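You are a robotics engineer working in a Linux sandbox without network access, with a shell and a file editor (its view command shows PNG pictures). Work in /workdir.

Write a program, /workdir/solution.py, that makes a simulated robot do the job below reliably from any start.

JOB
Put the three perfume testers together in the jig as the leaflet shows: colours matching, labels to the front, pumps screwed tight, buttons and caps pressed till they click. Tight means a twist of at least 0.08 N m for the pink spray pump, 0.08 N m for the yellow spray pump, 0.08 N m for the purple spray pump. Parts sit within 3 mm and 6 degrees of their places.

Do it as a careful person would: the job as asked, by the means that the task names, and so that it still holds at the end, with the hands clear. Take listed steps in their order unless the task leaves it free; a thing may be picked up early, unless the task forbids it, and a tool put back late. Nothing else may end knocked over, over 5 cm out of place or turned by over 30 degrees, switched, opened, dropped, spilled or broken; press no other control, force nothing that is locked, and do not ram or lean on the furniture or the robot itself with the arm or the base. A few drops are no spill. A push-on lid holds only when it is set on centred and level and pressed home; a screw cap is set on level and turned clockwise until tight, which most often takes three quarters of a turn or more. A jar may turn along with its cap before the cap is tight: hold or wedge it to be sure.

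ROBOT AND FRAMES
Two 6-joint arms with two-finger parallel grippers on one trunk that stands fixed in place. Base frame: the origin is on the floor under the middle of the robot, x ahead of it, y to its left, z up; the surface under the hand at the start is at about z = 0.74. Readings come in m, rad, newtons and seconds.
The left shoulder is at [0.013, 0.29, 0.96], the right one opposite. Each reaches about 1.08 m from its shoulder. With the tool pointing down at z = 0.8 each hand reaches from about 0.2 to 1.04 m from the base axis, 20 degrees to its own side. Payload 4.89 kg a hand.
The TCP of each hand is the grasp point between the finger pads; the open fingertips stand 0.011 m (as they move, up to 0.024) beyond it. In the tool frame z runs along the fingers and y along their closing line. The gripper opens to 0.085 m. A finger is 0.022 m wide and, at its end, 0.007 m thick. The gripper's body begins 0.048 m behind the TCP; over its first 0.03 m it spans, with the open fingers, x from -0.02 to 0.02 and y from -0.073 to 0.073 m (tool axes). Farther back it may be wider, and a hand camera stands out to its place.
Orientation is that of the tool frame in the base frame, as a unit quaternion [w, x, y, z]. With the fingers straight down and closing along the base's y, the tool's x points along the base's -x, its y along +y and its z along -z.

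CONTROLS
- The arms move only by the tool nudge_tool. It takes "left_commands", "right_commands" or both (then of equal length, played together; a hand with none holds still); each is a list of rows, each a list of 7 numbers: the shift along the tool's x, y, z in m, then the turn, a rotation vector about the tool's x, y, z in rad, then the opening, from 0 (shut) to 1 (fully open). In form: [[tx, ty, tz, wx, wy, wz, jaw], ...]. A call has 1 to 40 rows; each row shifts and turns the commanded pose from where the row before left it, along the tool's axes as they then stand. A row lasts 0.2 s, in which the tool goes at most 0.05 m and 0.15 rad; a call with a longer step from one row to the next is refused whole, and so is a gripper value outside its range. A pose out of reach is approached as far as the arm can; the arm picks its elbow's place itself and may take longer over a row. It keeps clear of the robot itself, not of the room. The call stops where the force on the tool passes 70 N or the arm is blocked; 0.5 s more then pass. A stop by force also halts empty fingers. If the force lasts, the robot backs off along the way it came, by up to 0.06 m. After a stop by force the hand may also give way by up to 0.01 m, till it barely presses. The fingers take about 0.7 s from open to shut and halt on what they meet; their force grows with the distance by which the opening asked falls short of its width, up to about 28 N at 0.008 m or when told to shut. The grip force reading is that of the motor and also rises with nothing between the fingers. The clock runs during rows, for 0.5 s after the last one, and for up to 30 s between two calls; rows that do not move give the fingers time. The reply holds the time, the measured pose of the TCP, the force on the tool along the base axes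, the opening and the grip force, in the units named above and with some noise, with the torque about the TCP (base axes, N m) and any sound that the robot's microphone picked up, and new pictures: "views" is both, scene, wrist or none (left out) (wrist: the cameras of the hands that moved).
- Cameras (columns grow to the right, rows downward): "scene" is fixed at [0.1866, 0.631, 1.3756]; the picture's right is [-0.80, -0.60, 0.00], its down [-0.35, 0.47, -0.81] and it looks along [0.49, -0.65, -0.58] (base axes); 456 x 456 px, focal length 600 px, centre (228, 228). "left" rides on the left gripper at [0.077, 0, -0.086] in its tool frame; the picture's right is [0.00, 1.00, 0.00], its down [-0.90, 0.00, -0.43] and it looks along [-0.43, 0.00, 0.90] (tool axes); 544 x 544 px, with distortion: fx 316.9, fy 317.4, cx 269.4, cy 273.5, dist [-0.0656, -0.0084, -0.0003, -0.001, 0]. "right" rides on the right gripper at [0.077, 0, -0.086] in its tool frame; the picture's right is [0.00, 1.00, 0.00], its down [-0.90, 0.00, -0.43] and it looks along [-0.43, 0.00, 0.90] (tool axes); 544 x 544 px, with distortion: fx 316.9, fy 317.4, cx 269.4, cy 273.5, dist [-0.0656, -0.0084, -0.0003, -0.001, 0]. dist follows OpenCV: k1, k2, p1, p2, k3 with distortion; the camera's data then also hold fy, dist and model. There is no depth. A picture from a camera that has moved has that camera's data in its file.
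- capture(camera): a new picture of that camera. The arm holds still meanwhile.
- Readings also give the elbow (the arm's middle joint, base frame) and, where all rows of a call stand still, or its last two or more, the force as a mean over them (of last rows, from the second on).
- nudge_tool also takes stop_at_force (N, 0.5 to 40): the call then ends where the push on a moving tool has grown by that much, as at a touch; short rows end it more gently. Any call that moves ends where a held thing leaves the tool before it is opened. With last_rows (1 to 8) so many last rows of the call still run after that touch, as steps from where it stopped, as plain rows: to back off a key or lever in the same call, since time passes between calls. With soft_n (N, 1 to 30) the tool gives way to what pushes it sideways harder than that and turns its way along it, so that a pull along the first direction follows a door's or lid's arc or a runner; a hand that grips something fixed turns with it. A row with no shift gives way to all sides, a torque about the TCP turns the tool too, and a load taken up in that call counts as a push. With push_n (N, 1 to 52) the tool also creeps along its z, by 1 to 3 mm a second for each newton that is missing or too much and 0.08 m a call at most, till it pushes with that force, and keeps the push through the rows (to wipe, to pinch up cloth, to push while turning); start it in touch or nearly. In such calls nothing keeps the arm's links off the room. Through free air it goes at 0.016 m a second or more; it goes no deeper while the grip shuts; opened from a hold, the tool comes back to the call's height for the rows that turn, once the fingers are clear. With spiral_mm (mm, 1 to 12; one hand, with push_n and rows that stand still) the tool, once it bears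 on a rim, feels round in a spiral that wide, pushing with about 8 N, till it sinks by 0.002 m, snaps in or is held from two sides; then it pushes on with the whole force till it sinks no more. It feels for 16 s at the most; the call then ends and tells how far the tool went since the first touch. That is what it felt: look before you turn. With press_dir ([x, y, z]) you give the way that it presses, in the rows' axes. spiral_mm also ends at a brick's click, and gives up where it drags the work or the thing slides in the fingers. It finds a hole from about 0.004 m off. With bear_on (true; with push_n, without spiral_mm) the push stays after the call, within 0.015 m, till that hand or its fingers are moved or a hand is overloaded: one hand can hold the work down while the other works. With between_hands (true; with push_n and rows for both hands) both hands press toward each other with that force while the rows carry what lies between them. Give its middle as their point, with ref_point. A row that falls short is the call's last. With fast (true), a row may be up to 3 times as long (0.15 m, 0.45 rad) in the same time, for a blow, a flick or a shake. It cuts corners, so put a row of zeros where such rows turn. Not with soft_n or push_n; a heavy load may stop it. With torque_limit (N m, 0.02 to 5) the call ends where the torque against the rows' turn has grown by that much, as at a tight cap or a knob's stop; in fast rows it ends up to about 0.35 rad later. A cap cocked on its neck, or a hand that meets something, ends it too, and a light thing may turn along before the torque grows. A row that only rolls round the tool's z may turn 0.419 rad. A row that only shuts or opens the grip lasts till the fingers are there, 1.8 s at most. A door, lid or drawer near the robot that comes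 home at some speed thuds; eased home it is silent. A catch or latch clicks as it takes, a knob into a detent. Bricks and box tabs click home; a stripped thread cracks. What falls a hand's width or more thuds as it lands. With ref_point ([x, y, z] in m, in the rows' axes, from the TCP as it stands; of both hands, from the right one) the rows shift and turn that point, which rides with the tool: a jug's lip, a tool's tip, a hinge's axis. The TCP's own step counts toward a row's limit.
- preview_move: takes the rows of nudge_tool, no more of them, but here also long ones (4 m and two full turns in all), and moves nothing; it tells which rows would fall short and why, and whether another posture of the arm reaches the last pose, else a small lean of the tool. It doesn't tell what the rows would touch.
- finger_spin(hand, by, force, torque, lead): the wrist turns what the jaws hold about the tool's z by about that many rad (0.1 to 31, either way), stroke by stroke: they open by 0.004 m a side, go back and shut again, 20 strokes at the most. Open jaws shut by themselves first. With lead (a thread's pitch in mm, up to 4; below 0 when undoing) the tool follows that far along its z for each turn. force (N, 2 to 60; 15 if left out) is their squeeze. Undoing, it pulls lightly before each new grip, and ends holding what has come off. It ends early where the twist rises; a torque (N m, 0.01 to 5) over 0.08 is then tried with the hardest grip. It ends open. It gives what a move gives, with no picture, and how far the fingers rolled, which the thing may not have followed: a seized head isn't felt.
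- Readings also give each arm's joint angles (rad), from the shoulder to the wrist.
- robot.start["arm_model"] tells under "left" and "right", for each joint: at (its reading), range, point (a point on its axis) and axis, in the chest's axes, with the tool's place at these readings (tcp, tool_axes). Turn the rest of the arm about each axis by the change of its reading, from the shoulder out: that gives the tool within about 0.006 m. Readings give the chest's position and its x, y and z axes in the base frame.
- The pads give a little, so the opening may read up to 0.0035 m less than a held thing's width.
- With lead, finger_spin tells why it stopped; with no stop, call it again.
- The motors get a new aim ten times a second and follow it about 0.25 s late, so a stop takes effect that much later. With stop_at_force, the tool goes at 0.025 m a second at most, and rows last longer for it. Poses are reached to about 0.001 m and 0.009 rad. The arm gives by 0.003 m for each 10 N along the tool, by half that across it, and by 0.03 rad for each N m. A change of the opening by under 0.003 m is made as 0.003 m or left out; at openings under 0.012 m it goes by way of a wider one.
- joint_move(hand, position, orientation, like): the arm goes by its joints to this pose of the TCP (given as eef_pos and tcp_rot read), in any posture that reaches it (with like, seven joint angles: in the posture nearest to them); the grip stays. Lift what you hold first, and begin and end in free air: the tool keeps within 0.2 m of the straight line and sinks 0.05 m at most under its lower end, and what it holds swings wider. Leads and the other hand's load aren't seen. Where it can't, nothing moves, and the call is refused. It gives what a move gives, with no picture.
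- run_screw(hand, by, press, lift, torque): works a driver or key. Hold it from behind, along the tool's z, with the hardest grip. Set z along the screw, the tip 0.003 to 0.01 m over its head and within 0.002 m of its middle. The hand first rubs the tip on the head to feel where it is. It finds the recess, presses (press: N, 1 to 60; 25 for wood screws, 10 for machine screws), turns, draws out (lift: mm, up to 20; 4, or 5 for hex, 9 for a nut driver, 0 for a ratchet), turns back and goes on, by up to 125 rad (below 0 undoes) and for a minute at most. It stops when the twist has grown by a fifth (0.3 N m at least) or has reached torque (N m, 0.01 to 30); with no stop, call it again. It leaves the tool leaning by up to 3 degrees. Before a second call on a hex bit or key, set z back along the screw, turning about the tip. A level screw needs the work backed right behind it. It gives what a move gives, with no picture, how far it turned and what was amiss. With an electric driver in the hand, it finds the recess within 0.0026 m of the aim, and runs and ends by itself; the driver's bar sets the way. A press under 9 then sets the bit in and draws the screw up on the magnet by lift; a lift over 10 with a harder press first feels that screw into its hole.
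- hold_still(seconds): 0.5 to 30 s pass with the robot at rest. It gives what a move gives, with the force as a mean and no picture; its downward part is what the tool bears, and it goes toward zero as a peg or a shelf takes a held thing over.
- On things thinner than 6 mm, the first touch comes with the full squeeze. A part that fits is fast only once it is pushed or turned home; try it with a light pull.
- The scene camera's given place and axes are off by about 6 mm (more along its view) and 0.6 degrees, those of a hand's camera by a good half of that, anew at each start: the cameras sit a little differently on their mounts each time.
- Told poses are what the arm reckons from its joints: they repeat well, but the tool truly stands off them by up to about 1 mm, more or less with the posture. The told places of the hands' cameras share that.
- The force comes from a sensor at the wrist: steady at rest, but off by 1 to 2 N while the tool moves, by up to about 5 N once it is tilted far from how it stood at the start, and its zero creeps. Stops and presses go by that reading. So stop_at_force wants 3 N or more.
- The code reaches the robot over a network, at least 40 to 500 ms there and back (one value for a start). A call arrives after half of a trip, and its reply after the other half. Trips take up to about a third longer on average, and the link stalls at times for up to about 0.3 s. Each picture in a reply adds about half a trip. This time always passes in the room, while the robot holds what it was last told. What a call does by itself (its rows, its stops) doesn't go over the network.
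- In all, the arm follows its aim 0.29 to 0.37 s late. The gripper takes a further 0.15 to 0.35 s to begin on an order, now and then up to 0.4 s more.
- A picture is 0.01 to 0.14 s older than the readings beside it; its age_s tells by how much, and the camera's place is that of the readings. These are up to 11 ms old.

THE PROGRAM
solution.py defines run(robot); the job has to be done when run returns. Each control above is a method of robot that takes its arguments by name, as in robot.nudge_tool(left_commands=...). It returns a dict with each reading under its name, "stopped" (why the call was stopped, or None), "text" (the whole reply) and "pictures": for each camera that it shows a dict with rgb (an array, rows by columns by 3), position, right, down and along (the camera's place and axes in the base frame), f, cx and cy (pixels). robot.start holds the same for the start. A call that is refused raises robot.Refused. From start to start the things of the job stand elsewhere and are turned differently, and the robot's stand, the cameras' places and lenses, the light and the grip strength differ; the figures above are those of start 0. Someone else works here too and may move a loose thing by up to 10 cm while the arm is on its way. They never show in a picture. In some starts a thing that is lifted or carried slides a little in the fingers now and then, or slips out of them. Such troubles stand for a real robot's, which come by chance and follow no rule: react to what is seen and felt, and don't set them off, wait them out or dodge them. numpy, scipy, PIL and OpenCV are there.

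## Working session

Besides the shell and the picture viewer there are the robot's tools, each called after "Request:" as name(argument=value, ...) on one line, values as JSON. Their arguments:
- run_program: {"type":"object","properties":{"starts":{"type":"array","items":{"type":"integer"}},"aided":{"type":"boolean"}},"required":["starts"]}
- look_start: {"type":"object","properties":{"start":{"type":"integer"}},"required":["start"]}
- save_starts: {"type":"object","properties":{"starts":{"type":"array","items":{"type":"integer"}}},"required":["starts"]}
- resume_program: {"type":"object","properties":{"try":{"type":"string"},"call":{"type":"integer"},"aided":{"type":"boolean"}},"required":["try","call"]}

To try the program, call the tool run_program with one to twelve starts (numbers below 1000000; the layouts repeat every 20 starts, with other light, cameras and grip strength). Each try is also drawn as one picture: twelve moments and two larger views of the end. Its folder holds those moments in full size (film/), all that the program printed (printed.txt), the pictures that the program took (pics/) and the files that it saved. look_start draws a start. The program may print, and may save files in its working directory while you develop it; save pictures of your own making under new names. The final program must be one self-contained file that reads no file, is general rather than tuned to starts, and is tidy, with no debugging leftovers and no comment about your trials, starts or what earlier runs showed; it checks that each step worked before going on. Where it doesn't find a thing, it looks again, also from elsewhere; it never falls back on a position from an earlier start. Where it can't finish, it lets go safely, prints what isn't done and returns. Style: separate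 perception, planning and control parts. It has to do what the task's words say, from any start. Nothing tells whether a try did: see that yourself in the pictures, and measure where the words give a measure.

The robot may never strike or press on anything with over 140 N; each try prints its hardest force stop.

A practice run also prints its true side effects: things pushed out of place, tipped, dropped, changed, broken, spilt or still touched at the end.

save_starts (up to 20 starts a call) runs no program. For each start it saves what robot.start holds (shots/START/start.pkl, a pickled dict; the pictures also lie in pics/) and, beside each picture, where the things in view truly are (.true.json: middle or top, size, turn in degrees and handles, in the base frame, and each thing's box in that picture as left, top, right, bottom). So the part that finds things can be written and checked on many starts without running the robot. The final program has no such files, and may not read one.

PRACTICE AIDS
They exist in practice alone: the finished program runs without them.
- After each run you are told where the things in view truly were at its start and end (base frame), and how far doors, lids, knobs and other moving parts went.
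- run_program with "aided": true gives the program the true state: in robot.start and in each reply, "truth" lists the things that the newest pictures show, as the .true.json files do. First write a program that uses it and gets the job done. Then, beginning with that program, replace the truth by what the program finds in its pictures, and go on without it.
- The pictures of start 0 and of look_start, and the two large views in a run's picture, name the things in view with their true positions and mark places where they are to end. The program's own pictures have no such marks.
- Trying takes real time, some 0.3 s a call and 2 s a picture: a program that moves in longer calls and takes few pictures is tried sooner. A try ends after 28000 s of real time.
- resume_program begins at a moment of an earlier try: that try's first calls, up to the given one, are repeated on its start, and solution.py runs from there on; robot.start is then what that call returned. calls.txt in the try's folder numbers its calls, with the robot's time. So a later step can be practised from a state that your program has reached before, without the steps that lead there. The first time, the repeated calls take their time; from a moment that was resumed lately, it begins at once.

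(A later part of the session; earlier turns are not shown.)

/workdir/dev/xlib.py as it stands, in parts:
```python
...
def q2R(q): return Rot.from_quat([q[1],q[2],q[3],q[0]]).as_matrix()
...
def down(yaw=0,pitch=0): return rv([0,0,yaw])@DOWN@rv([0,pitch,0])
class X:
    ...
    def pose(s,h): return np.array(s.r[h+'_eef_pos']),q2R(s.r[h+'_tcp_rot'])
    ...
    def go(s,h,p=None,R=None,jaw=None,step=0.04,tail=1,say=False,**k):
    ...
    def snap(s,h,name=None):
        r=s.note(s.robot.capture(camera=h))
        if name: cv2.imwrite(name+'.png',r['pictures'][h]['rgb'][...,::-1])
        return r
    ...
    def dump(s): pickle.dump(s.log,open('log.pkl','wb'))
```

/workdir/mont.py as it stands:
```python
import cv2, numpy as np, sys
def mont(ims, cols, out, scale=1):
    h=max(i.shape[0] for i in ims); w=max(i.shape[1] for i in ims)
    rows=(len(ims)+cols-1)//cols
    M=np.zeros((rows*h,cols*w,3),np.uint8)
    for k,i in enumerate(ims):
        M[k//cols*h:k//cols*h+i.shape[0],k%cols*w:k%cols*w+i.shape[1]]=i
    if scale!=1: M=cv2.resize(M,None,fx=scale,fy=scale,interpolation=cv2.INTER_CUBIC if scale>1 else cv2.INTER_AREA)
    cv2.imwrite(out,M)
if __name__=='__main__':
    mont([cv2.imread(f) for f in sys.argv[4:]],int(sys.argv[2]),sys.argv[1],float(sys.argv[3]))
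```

```bash
cd /workdir; ls runs/003_start0 runs/003_start0/pics | head -60; head -c 1500 runs/003_start0/printed.txt; echo; grep -n -A28 "^time_s" runs/003_start0/printed.txt | cut -c1-600; head -5 runs/003_start0/calls.txt | cut -c1-300
```

```text
runs/003_start0:
button.png
button_s.png
calls.txt
cap_ly.png
cap_up.png
caps.png
film
film.png
jig20.png
jig20v.png
jig22s.png
jig30.png
log.pkl
pics
printed.txt
pumps.png
pumps_s.png
rose.png
rose_s.png
solution.py

runs/003_start0/pics:
000_left.json
000_left.png
000_right.json
000_right.png
000_scene.json
000_scene.png
002_left.json
002_left.png
004_left.json
004_left.png
006_left.json
006_left.png
009_left.json
009_left.png
011_left.json
011_left.png
014_left.json
014_left.png
016_left.json
016_left.png
018_left.json
018_left.png
021_left.json
021_left.png
023_left.json
023_left.png
025_left.json
025_left.png
028_right.json
028_right.png
030_right.json
030_right.png
032_right.json
032_right.png
035_right.json
035_right.png
037_right.json
/workdir/runs/003_start0 ['.link', 'solution.py', 'printed.txt', 'pics'] True
dict_keys(['stopped', 'text', 'time_s', 'left_eef_pos', 'left_tcp_rot', 'left_wrist_force', 'left_ft_torque', 'left_finger_gap', 'left_finger_force', 'left_joint angles', 'left_elbow', 'right_eef_pos', 'right_tcp_rot', 'right_wrist_force', 'right_ft_torque', 'right_finger_gap', 'right_finger_force', 'right_joint angles', 'right_elbow', 'chest position', 'chest axes', 'truth', 'pictures', 'arm_model'])
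[{'name': 'rose tester bottle', 'centre': [0.569, 0.193, 0.777], 'size': [0.04, 0.04, 0.074], 'yaw': -105.0, 'tilt': 0, 'foot_top_z': [0.74, 0.814]}, {'name': 'mimosa tester bottle', 'centre': [0.794, 0.074, 0.777], 'size': [0.04, 0.04, 0.074], 'yaw': -87.0, 'tilt': 0, 'foot_top_z': [0.74, 0.814]}, {'name': 'violet tester bottle', 'centre': [0.736, 0.217, 0.777], 'size': [0.04, 0.04, 0.074], 'yaw': -156.0, 'tilt': 0, 'foot_top_z': [0.74, 0.814]}, {'name': 'pink spray pump', 'centre': [0.789, -0.273, 0.79], 'size': [0.025, 0.025, 0.076], 'yaw': -82.0, 'tilt': 0, 'foot_top_z': [0.752, 0.828]}, {'name': 'spray button', 'centre': [0.538, -0.098, 0.747], 'size': [0.015, 0.015, 0.014], 'yaw': -96.0, 'tilt': 0, 'foot_top_z': [0.74, 0.754]}, {'name': 'pink tester cap', 'centre': [0.573, 0.303, 0.76], 'size': [0.033, 0.033, 0.041], 'yaw': -112.0, 'tilt': 0, 'foot_top_z': [0.74, 0.781]}, {'name': 'yellow spray pump', 'centre': [0.798, -0.331, 0.79], 'size': [0.025, 0.025, 0.076], 'yaw': -82.0, 'tilt': 0, 'foot_t
1 1.7 s nudge_tool
2 1.7 s capture
3 3.2 s nudge_tool
4 3.3 s capture
5 5.0 s nudge_tool
```

```bash
cd /workdir/runs/003_start0; python3 ../../mont.py ../../v/a.png 2 1.6 jig30.png jig20.png jig20v.png jig22s.png; python3 ../../mont.py ../../v/b.png 3 1.15 rose.png rose_s.png caps.png cap_up.png cap_ly.png pumps.png pumps_s.png button.png button_s.png; python3 - <<'E'
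import pickle
L=pickle.load(open('log.pkl','rb'))
print(L[1]['text']); print('----');print(L[2]['text']); print(L[2].keys())
E
```

```text
time_s: 0.0
left_eef_pos: [0.5516, 0.1002, 1.0546]
left_tcp_rot: [0.0, 0.0, 1.0, 0.0]
left_wrist_force: [0.0, 0.0, 0.0]
left_ft_torque: [0.0, 0.0, 0.0]
left_finger_gap: 0.0853
left_finger_force: 0.0
left_joint angles: [0.346, 0.206, 0.0, 1.569, 1.775, 1.571, 0.346]
left_elbow: [0.139, 0.3839, 1.3759]
right_eef_pos: [0.5552, -0.3725, 0.9921]
right_tcp_rot: [0.0, 0.0, 1.0, 0.0]
right_wrist_force: [0.0, 0.0, 0.0]
right_ft_torque: [0.0, 0.0, 0.0]
right_finger_gap: 0.0853
right_finger_force: 0.0
right_joint angles: [-0.178, 0.04, 0.0, 1.925, 1.965, 1.571, -0.178]
right_elbow: [0.0779, -0.4159, 1.385]
chest position: [-0.0002, 0.0001, 0.9599]
chest axes: [[1.0, 0.0, 0.0], [0.0, 1.0, 0.0], [0.0, 0.0, 1.0]]
----
time_s: 1.7
left_eef_pos: [0.5923, 0.0201, 0.9444]
left_tcp_rot: [0.0, 0.0, 1.0, 0.0]
left_wrist_force: [-0.2, 0.6, 0.4]
left_ft_torque: [-0.08, -0.02, 0.01]
left_finger_gap: 0.0853
left_finger_force: 0.1
left_joint angles: [0.442, 0.468, 0.0, 1.504, 1.97, 1.571, 0.442]
left_elbow: [0.2301, 0.332, 1.339]
right_eef_pos: [0.5552, -0.3726, 0.9922]
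right_tcp_rot: [0.0, 0.0, 1.0, 0.0]
right_wrist_force: [-0.2, -0.5, -0.4]
right_ft_torque: [0.06, -0.01, 0.01]
right_finger_gap: 0.0853
right_finger_force: 0.1
right_joint angles: [-0.178, 0.04, 0.0, 1.925, 1.965, 1.571, -0.178]
right_elbow: [0.0779, -0.4159, 1.385]
left joints allow a turn about the tool's z of: [3.491, -2.618]
chest position: [-0.0002, 0.0001, 0.9599]
chest axes: [[1.0, -0.0001, 0.0001], [0.0001, 1.0, 0.0], [-0.0001, 0.0, 1.0]]
dict_keys(['stopped', 'text', 'time_s', 'left_eef_pos', 'left_tcp_rot', 'left_wrist_force', 'left_ft_torque', 'left_finger_gap', 'left_finger_force', 'left_joint angles', 'left_elbow', 'right_eef_pos', 'right_tcp_rot', 'right_wrist_force', 'right_ft_torque', 'right_finger_gap', 'right_finger_force', 'right_joint angles', 'right_elbow', "left joints allow a turn about the tool's z of", 'chest position', 'chest axes', 'truth', 'pictures'])
```

View /workdir/v/a.png

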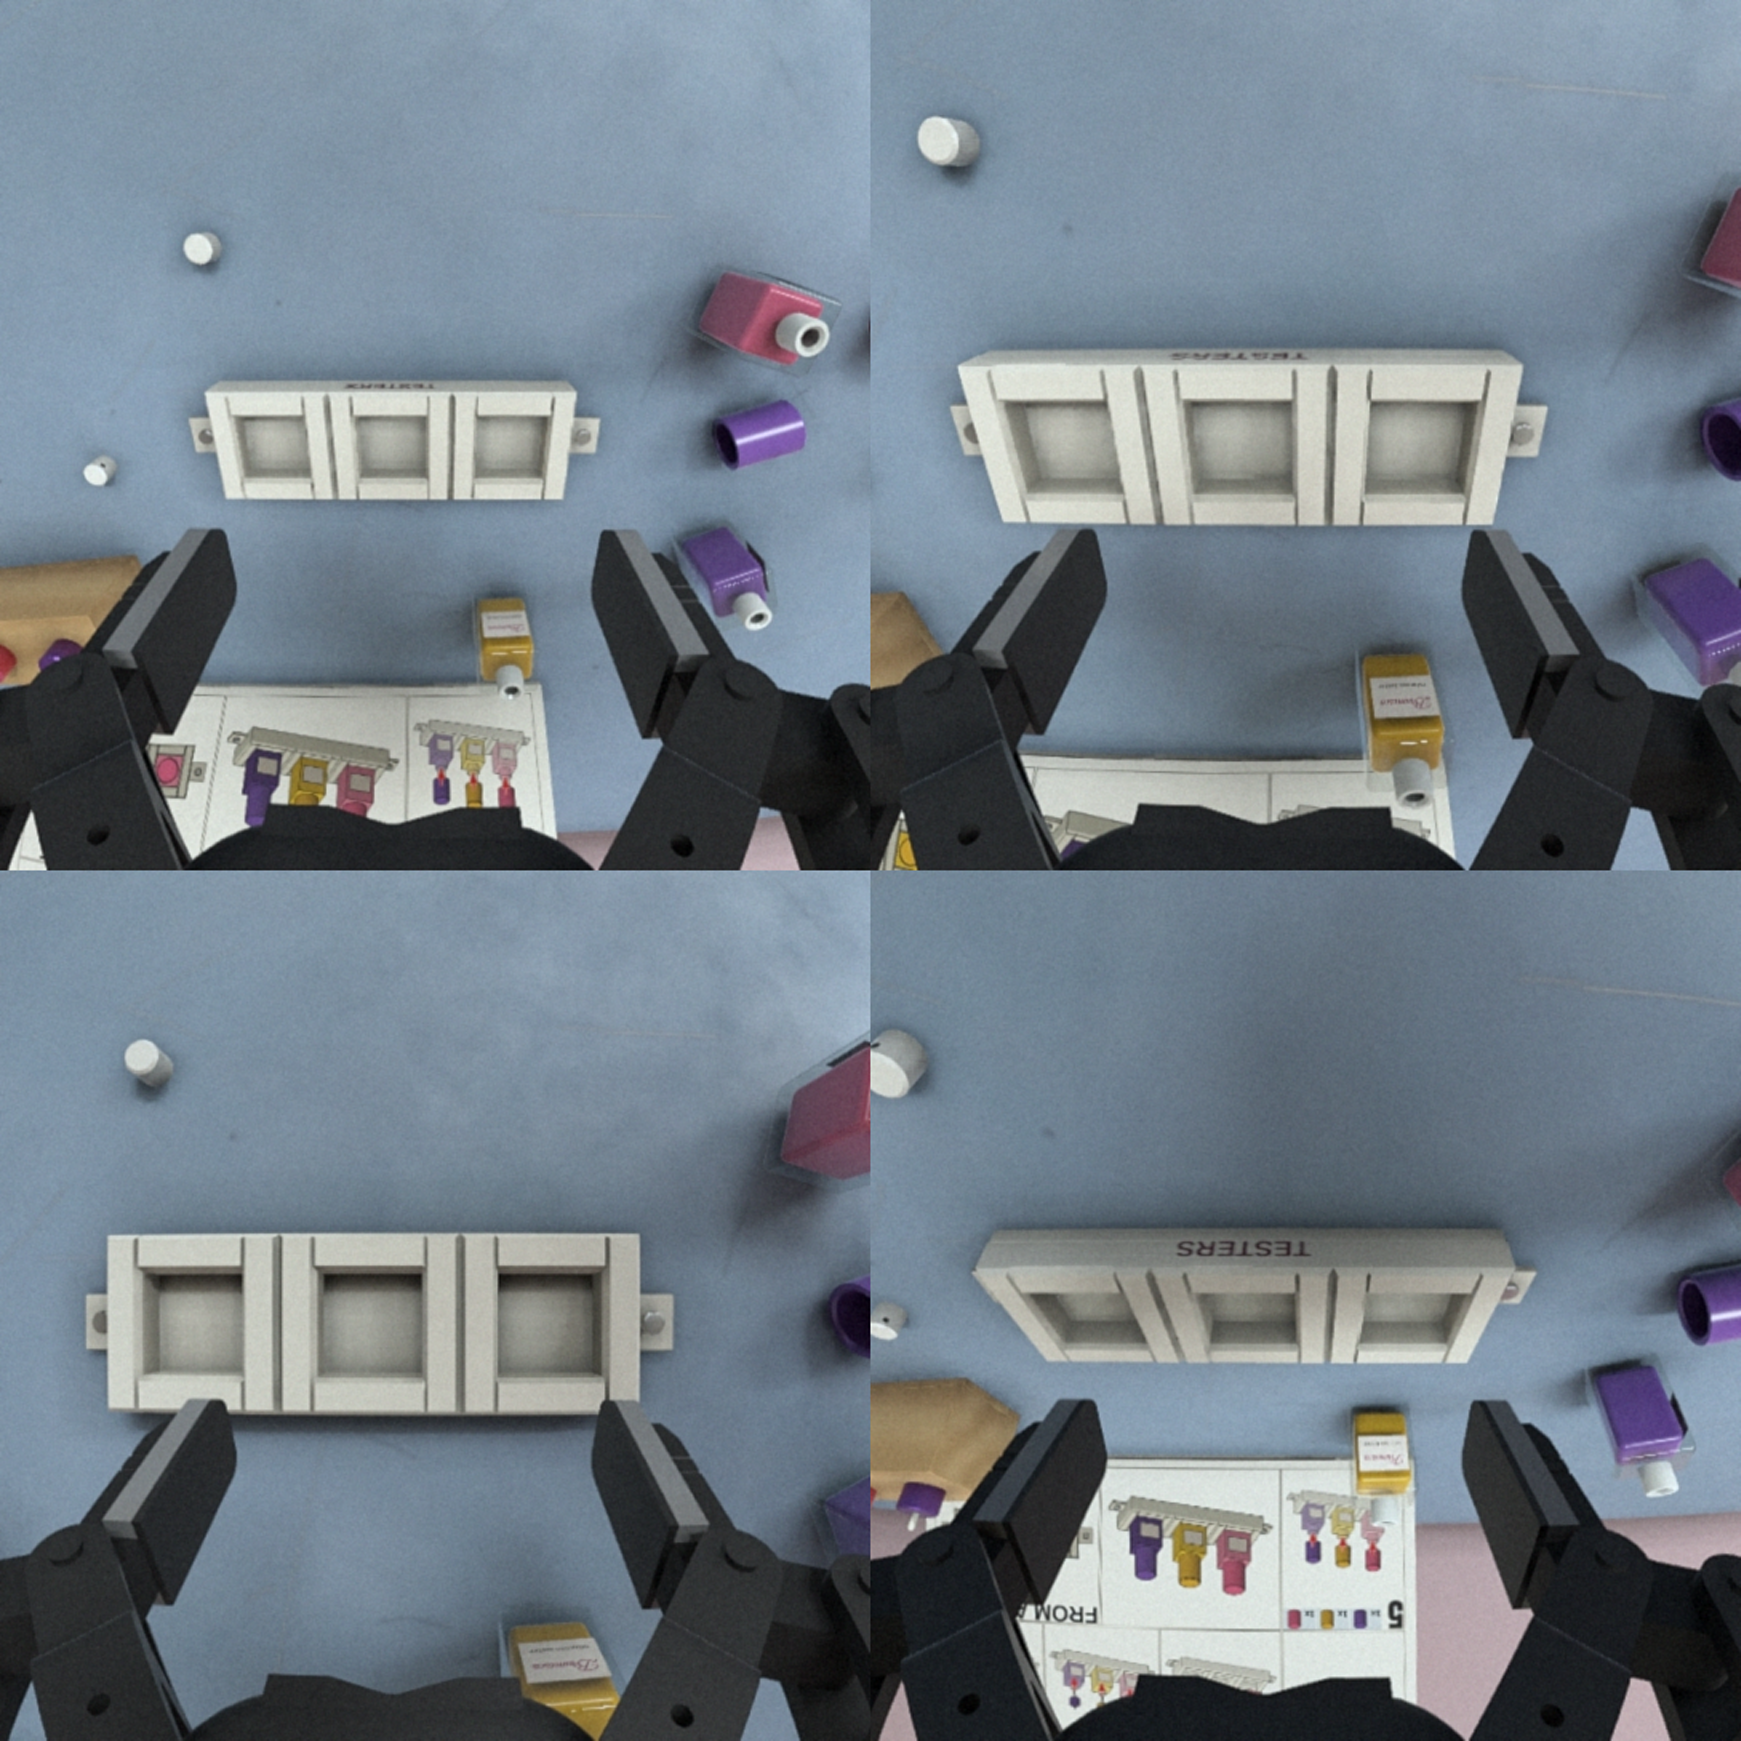

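View /workdir/v/b.png

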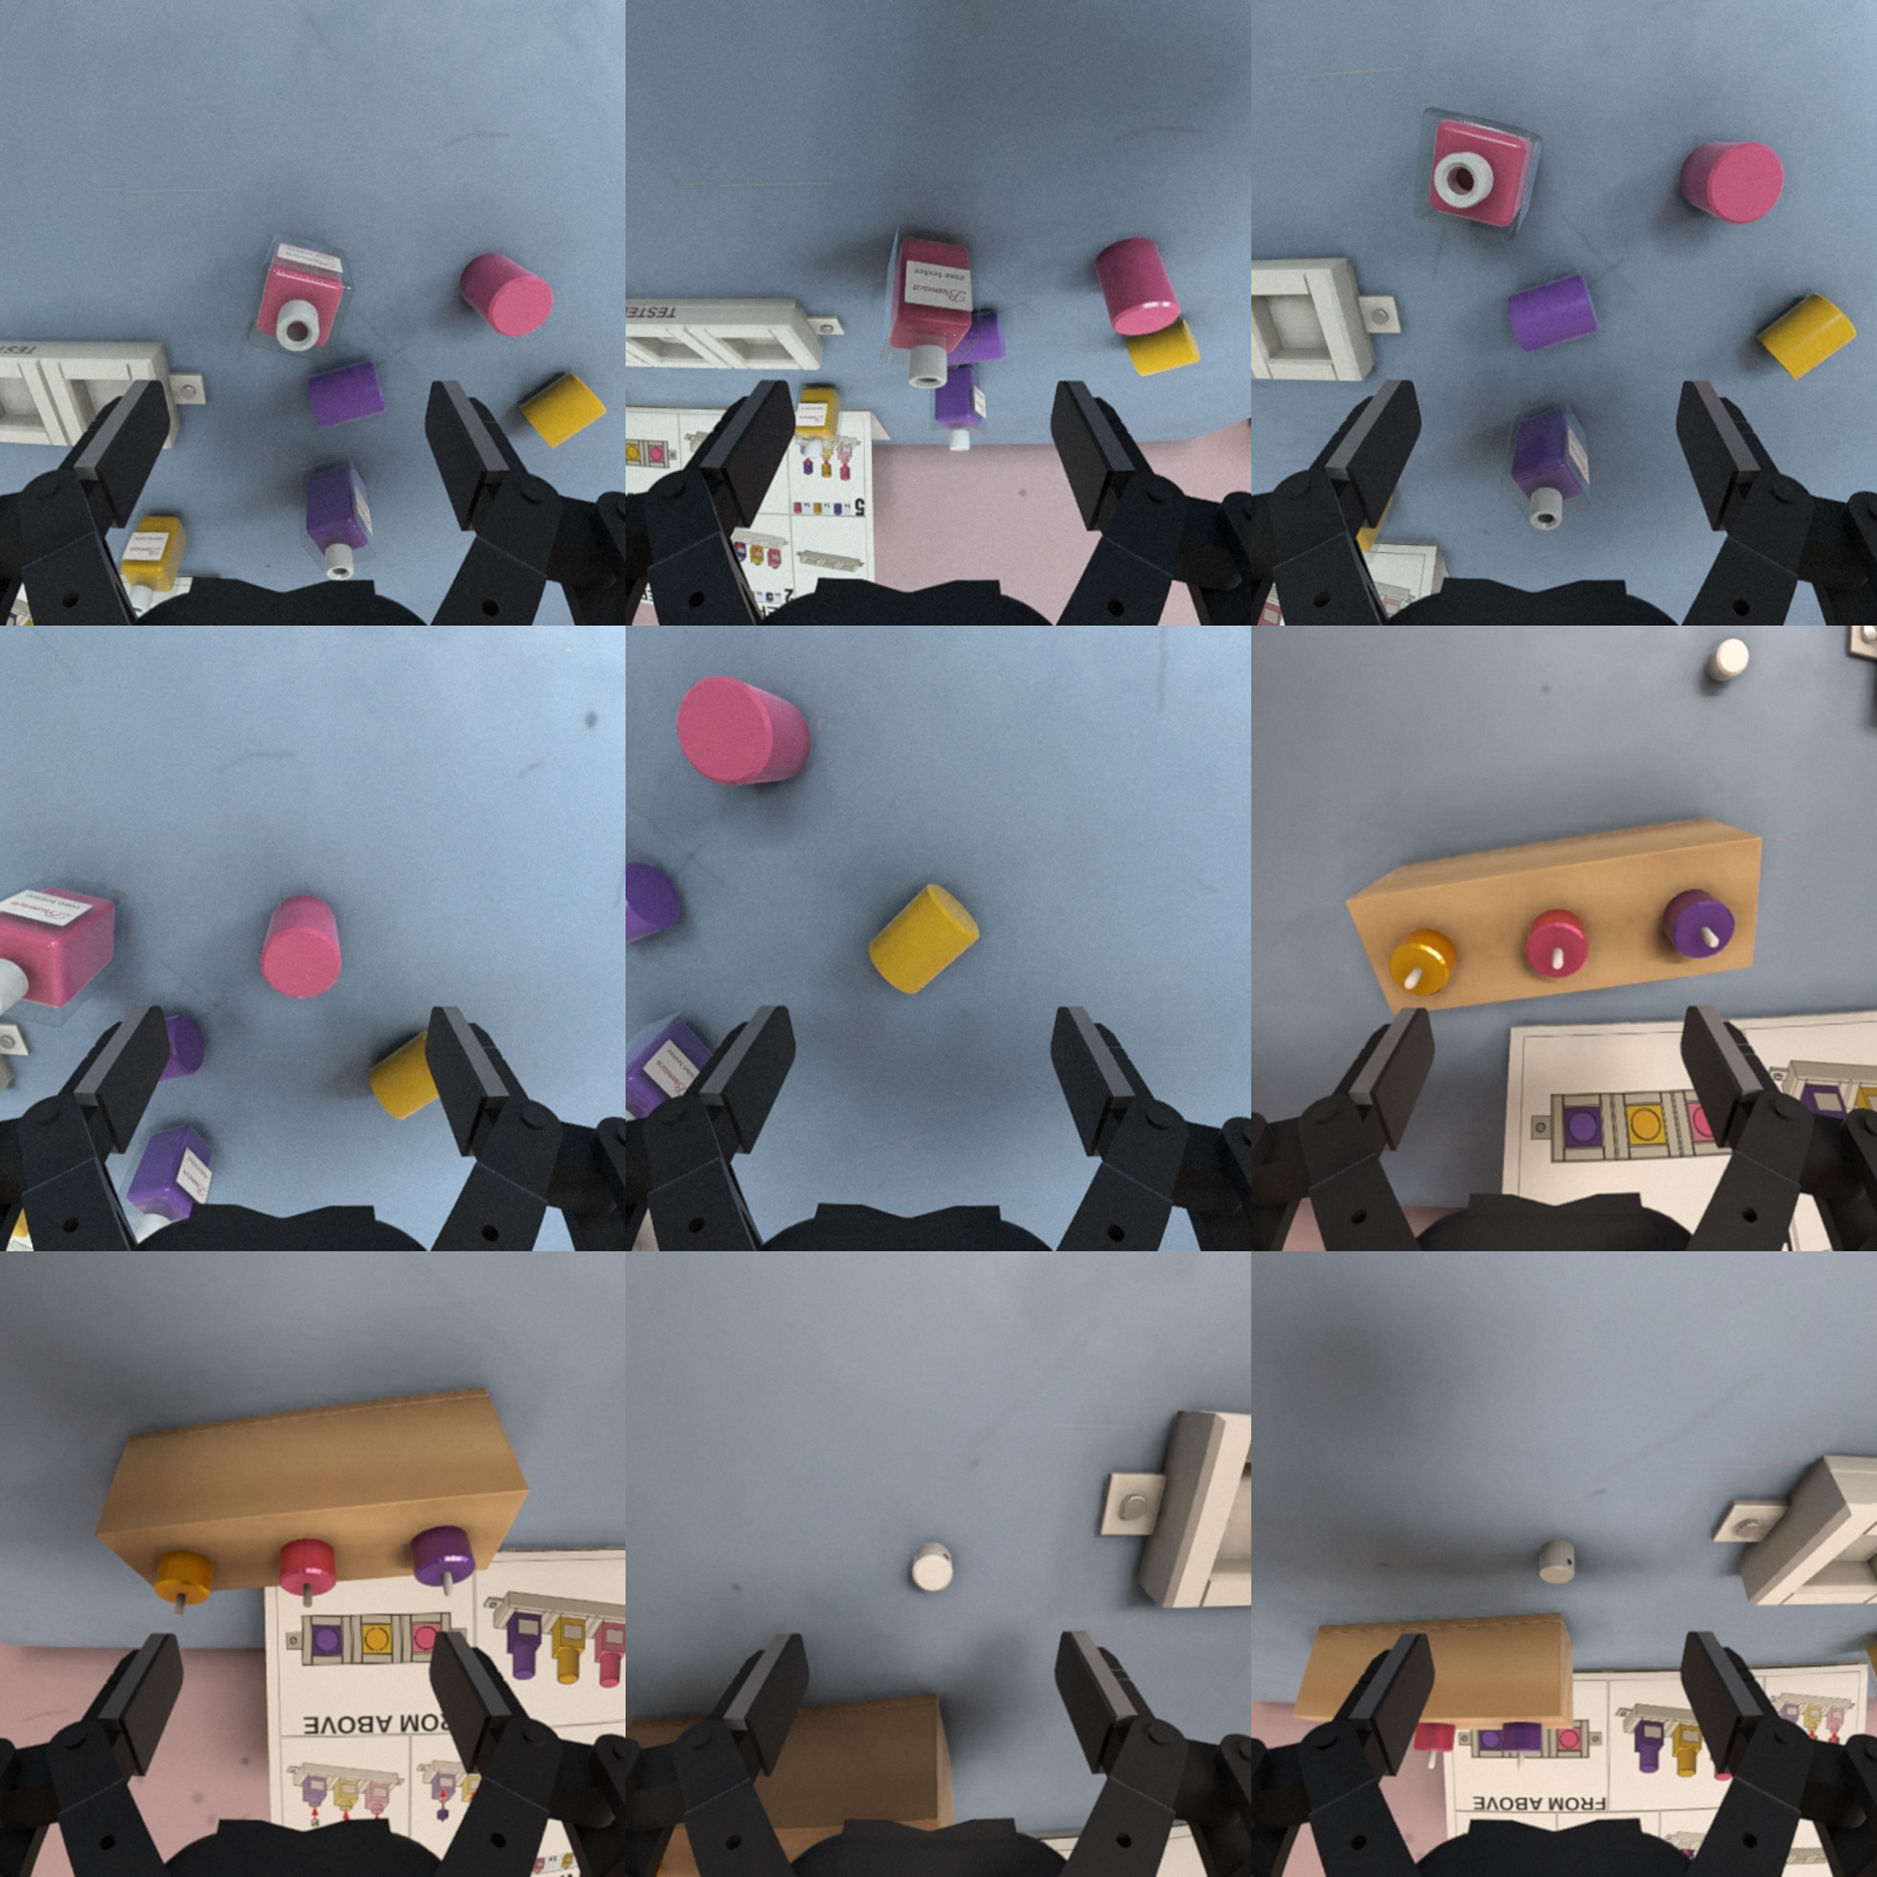

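```bash
cd /workdir; python3 - <<'E'
import pickle,sys
sys.path.insert(0,'dev')
from xlib import *
L=pickle.load(open('runs/003_start0/log.pkl','rb'))
def show(r,h):
    c=r['pictures'][h]; p=np.array(r[h+'_eef_pos']); R=q2R(r[h+'_tcp_rot'])
    Rc=np.array([c['right'],c['down'],c['along']]).T
    M=R.T@Rc; M0=np.array([[0,1,0],[-np.cos(0.445),0,-np.sin(0.445)],[-np.sin(0.445),0,np.cos(0.445)]]).T
    print(h[0],R.T@(c['position']-p)*1000, Rot.from_matrix(M0.T@M).as_rotvec()*1000,c['f'],c['fy'],c['cx'],c['cy'],c['dist'],c['age_s'])
for r in L[1:]:
    for h in('left','right'):
        if h in r['pictures']: show(r,h)
for s in range(0,20,3):
    r=pickle.load(open(f'shots/{s}/start.pkl','rb'))
    for h in('left','right'): show(r,h)
E
python3 - <<'E'
import cv2,sys
sys.path.insert(0,'/workdir')
from mont import mont
d='/workdir/runs/003_start0/'
a=cv2.imread(d+'jig20v.png')[210:360,40:300]; b=cv2.imread(d+'jig20.png')[200:350,180:440]
mont([a,b],1,'/workdir/v/a.png',4.5)
E
```

```text
l [ 77.5   0.  -84.9] [ 0.2712 -0.3215 -1.6019] 316.9 317.4 269.4 273.5 [-0.0656 -0.0084 -0.0003 -0.001   0.    ] 0.111
r [ 76.6   0.  -86.1] [-0.0427  0.5284 -1.8436] 316.9 317.4 269.4 273.5 [-0.0656 -0.0084 -0.0003 -0.001   0.    ] 0.109Traceback (most recent call last):
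  File "<stdin>", line 12, in <module>
  File "<stdin>", line 6, in show
KeyError: 'left_eef_pos'
```

View /workdir/v/a.png

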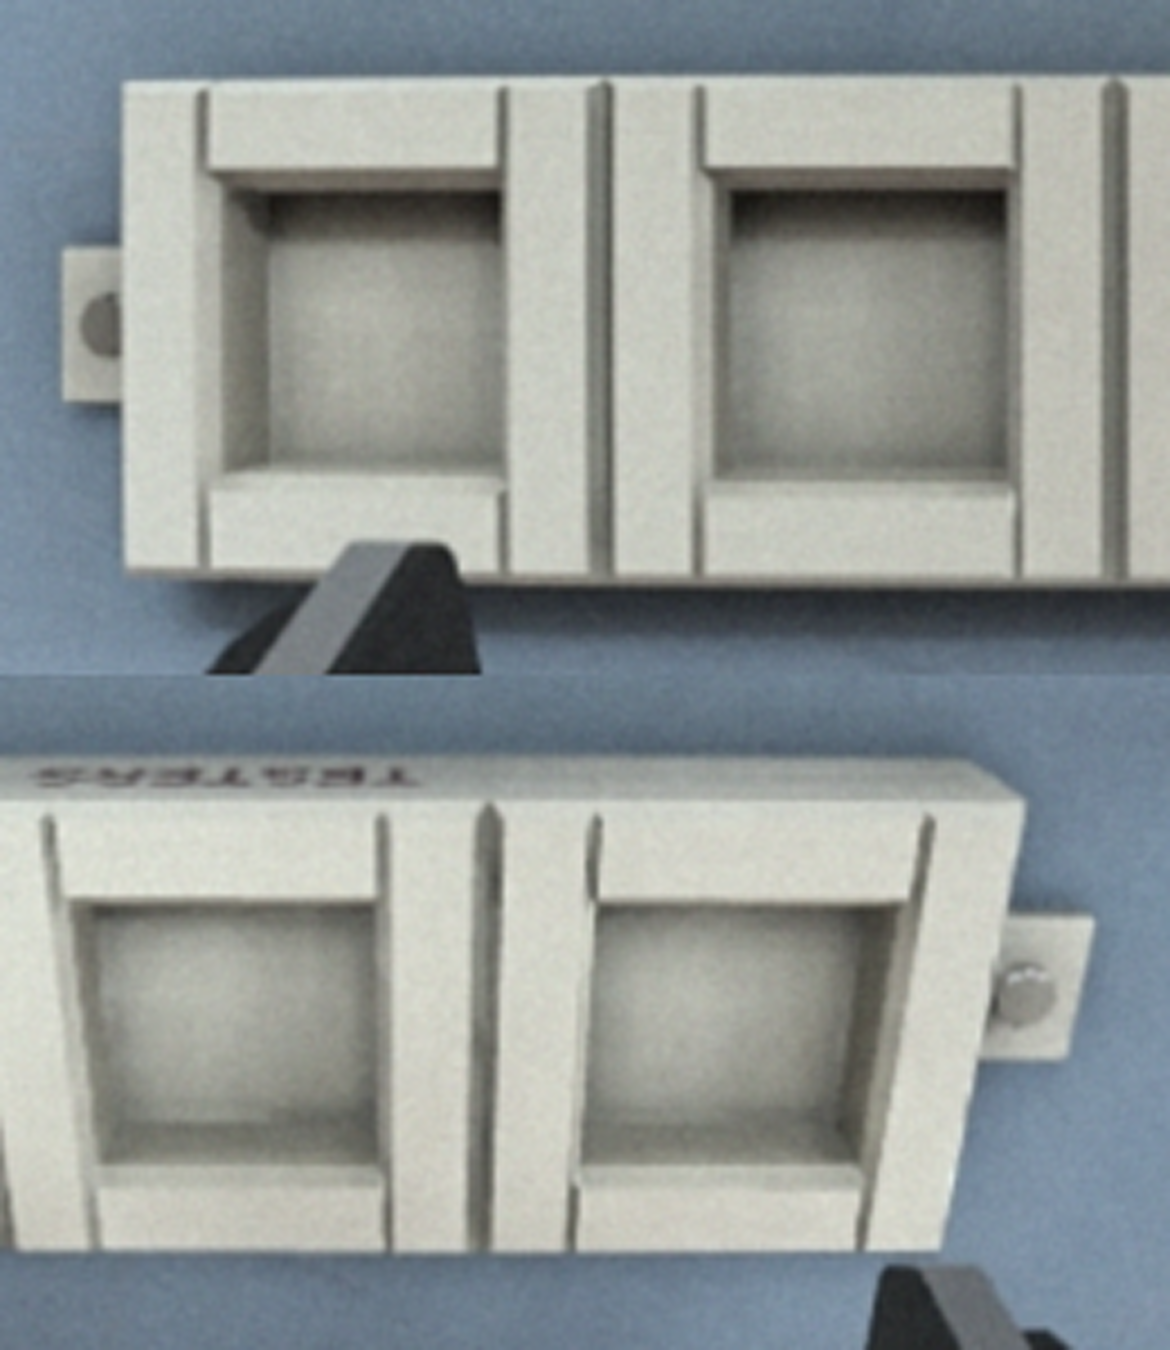

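```bash
cd /workdir; python3 - <<'E'
import pickle,sys
sys.path.insert(0,'dev')
from xlib import *
L=pickle.load(open('runs/003_start0/log.pkl','rb'))
print(L[3].keys(), L[3]['text'])
def show(r,h,c):
    p=np.array(r[h+'_eef_pos']); R=q2R(r[h+'_tcp_rot'])
    Rc=np.array([c['right'],c['down'],c['along']]).T
    M=R.T@Rc; M0=np.array([[0,1,0],[-np.cos(0.445),0,-np.sin(0.445)],[-np.sin(0.445),0,np.cos(0.445)]]).T
    print(h[0],R.T@(c['position']-p)*1000, Rot.from_matrix(M0.T@M).as_rotvec()*1000,c['f'],c['fy'],c['cx'],c['cy'],c['dist'],c['age_s'])
for r in L[1:]:
    if 'left_eef_pos' in r: last=r
    for h in('left','right'):
        if h in r['pictures']: show(last,h,r['pictures'][h])
for s in range(0,20,3):
    r=pickle.load(open(f'shots/{s}/start.pkl','rb'))
    for h in('left','right'): show(r,h,r['pictures'][h])
E
```

```text
dict_keys(['stopped', 'text', 'taken', 'truth', 'pictures']) taken
l [ 77.5   0.  -84.9] [ 0.2712 -0.3215 -1.6019] 316.9 317.4 269.4 273.5 [-0.0656 -0.0084 -0.0003 -0.001   0.    ] 0.111
r [ 76.6   0.  -86.1] [-0.0427  0.5284 -1.8436] 316.9 317.4 269.4 273.5 [-0.0656 -0.0084 -0.0003 -0.001   0.    ] 0.109
l [ 77.4   0.1 -85.3] [ 0.3143 -0.2486 -0.9902] 316.9 317.4 269.4 273.5 [-0.0656 -0.0084 -0.0003 -0.001   0.    ] 0.093
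l [ 77.4   0.3 -85.1] [ 0.1809 -0.4382 -1.5283] 316.9 317.4 269.4 273.5 [-0.0656 -0.0084 -0.0003 -0.001   0.    ] 0.116
l [ 76.7862  -0.2125 -84.7531] [ 0.6901 -0.6585 -1.3504] 316.9 317.4 269.4 273.5 [-0.0656 -0.0084 -0.0003 -0.001   0.    ] 0.105
l [ 77.8863  -0.0204 -85.5332] [ 0.4334  0.7967 -1.4136] 316.9 317.4 269.4 273.5 [-0.0656 -0.0084 -0.0003 -0.001   0.    ] 0.102
l [ 77.261   -0.2846 -85.009 ] [ 1.271   1.9164 -0.0297] 316.9 317.4 269.4 273.5 [-0.0656 -0.0084 -0.0003 -0.001   0.    ] 0.103
l [ 77.37    -0.0899 -84.9475] [-0.3808  0.1076 -2.3791] 316.9 317.4 269.4 273.5 [-0.0656 -0.0084 -0.0003 -0.001   0.    ] 0.103
l [ 77.9067   0.1167 -85.5778] [ 0.7057 -0.2314 -0.8465] 316.9 317.4 269.4 273.5 [-0.0656 -0.0084 -0.0003 -0.001   0.    ] 0.115
l [ 77.3985   0.4394 -85.1007] [-0.5784 -0.7185 -0.1246] 316.9 317.4 269.4 273.5 [-0.0656 -0.0084 -0.0003 -0.001   0.    ] 0.113
l [ 77.2705  -0.3879 -85.1456] [-0.1648  1.6724 -2.3824] 316.9 317.4 269.4 273.5 [-0.0656 -0.0084 -0.0003 -0.001   0.    ] 0.092
l [ 77.2004  -0.2158 -85.0996] [ 1.073   1.2387 -1.2103] 316.9 317.4 269.4 273.5 [-0.0656 -0.0084 -0.0003 -0.001   0.    ] 0.092
l [ 77.4003   0.0248 -85.0003] [-0.2641 -0.5144 -1.4163] 316.9 317.4 269.4 273.5 [-0.0656 -0.0084 -0.0003 -0.001   0.    ] 0.101
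r [ 76.5734  -0.5    -86.647 ] [-1.3719  0.2885 -1.7251] 316.9 317.4 269.4 273.5 [-0.0656 -0.0084 -0.0003 -0.001   0.    ] 0.084
r [ 76.6  -0.3 -86.6] [ 0.5378  0.4999 -1.9386] 316.9 317.4 269.4 273.5 [-0.0656 -0.0084 -0.0003 -0.001   0.    ] 0.083
r [ 76.5314  -0.0629 -86.436 ] [ 0.5451 -0.8659 -1.0473] 316.9 317.4 269.4 273.5 [-0.0656 -0.0084 -0.0003 -0.001   0.    ] 0.095
r [ 76.4975  -0.7314 -86.1992] [ 0.2697  1.5765 -2.3555] 316.9 317.4 269.4 273.5 [-0.0656 -0.0084 -0.0003 -0.001   0.    ] 0.093
r [ 76.5003   0.2516 -86.4003] [-0.1706 -0.8349 -1.7206] 316.9 317.4 269.4 273.5 [-0.0656 -0.0084 -0.0003 -0.001   0.    ] 0.106
r [ 76.3864   0.2705 -86.2393] [ 0.155  -0.9004 -0.9092] 316.9 317.4 269.4 273.5 [-0.0656 -0.0084 -0.0003 -0.001   0.    ] 0.094
l [ 77.5   0.  -84.9] [ 0.2712 -0.3215 -1.6019] 316.9 317.4 269.4 273.5 [-0.0656 -0.0084 -0.0003 -0.001   0.    ] 0.111
r [ 76.6   0.  -86.1] [-0.0427  0.5284 -1.8436] 316.9 317.4 269.4 273.5 [-0.0656 -0.0084 -0.0003 -0.001   0.    ] 0.109
l [ 76.6302   0.6698 -84.9523] [-0.9272 -1.6157 -1.0321] 316.9 317.4 269.4 273.5 [-0.0656 -0.0084 -0.0003 -0.001   0.    ] 0.091
r [ 76.7  -0.1 -86.7] [-0.9369 -0.484  -1.1547] 316.9 317.4 269.4 273.5 [-0.0656 -0.0084 -0.0003 -0.001   0.    ] 0.083
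l [ 76.5004  -0.147  -85.    ] [ 0.3621 -1.2002  1.2672] 316.9 317.4 269.4 273.5 [-0.0656 -0.0084 -0.0003 -0.001   0.    ] 0.02
r [ 76.8269   0.4538 -86.2538] [ 1.6011 -1.267   1.2901] 316.9 317.4 269.4 273.5 [-0.0656 -0.0084 -0.0003 -0.001   0.    ] 0.034
l [ 76.0304  -0.3    -84.8522] [-0.8157 -2.9644 -1.2965] 316.9 317.4 269.4 273.5 [-0.0656 -0.0084 -0.0003 -0.001   0.    ] 0.126
r [ 77.2728   0.2728 -86.3453] [-1.2385 -2.7358 -1.4197] 316.9 317.4 269.4 273.5 [-0.0656 -0.0084 -0.0003 -0.001   0.    ] 0.137
l [ 76.9   0.4 -85. ] [ 0.4045 -0.2875 -0.3764] 316.9 317.4 269.4 273.5 [-0.0656 -0.0084 -0.0003 -0.001   0.    ] 0.046
r [ 76.5  -0.2 -86.2] [ 0.4045 -1.3013 -0.2444] 316.9 317.4 269.4 273.5 [-0.0656 -0.0084 -0.0003 -0.001   0.    ] 0.028
l [ 77.2304   0.2    -84.8546] [ 2.4948 -0.258   0.4254] 316.9 317.4 269.4 273.5 [-0.0656 -0.0084 -0.0003 -0.001   0.    ] 0.034
r [ 76.4  -0.3 -86.6] [1.3891 0.5729 0.4409] 316.9 317.4 269.4 273.5 [-0.0656 -0.0084 -0.0003 -0.001   0.    ] 0.029
l [ 76.0996  -0.2522 -84.7   ] [-1.2511 -0.5801  0.1708] 316.9 317.4 269.4 273.5 [-0.0656 -0.0084 -0.0003 -0.001   0.    ] 0.046
r [ 77.3269   0.2548 -86.4548] [-0.278  -0.9636  1.0973] 316.9 317.4 269.4 273.5 [-0.0656 -0.0084 -0.0003 -0.001   0.    ] 0.026
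```

```bash
cd /workdir; cat > dev/e2.py <<'E'
def run(robot):
    x=X(robot)
    for h in ('left','right'):
        home=x.pose(h)[0]
        if h=='left': home=np.array([0.5,0.35,1.05])
        c=[0.645,0.012]
        x.go(h,c+[0.98],down(0),tail=2); x.snap(h)
        x.go(h,c+[0.88],down(0),tail=2); x.snap(h)
        for yaw in (0.8,1.6,2.3,1.2,0,-0.8,-1.6,-2.3,-1.2):
            x.go(h,c+[0.88],down(yaw),tail=2,say=True); x.snap(h)
        x.go(h,c+[0.82],down(0),tail=2); x.snap(h)
        x.go(h,c+[0.86],down(0,0.4),tail=2); x.snap(h)
        x.go(h,c+[0.86],down(0,-0.4),tail=2); x.snap(h)
        x.go(h,[0.6,0.012,0.86],down(0),tail=2); x.snap(h)
        x.go(h,[0.645,0.08,0.82],down(0),tail=2); x.snap(h)
        x.go(h,[0.645,-0.05,0.82],down(0),tail=2); x.snap(h)
        x.go(h,c+[0.95],down(0))
        for j in (0.7,0.5,0.4,0.3,0.18,0):
            x.go(h,jaw=j,tail=5,say=True); x.snap(h)
        x.go(h,home,down(0),jaw=1)
    x.dump()
E
cat dev/xlib.py dev/e2.py > solution.py
```

```text
(no output)
```

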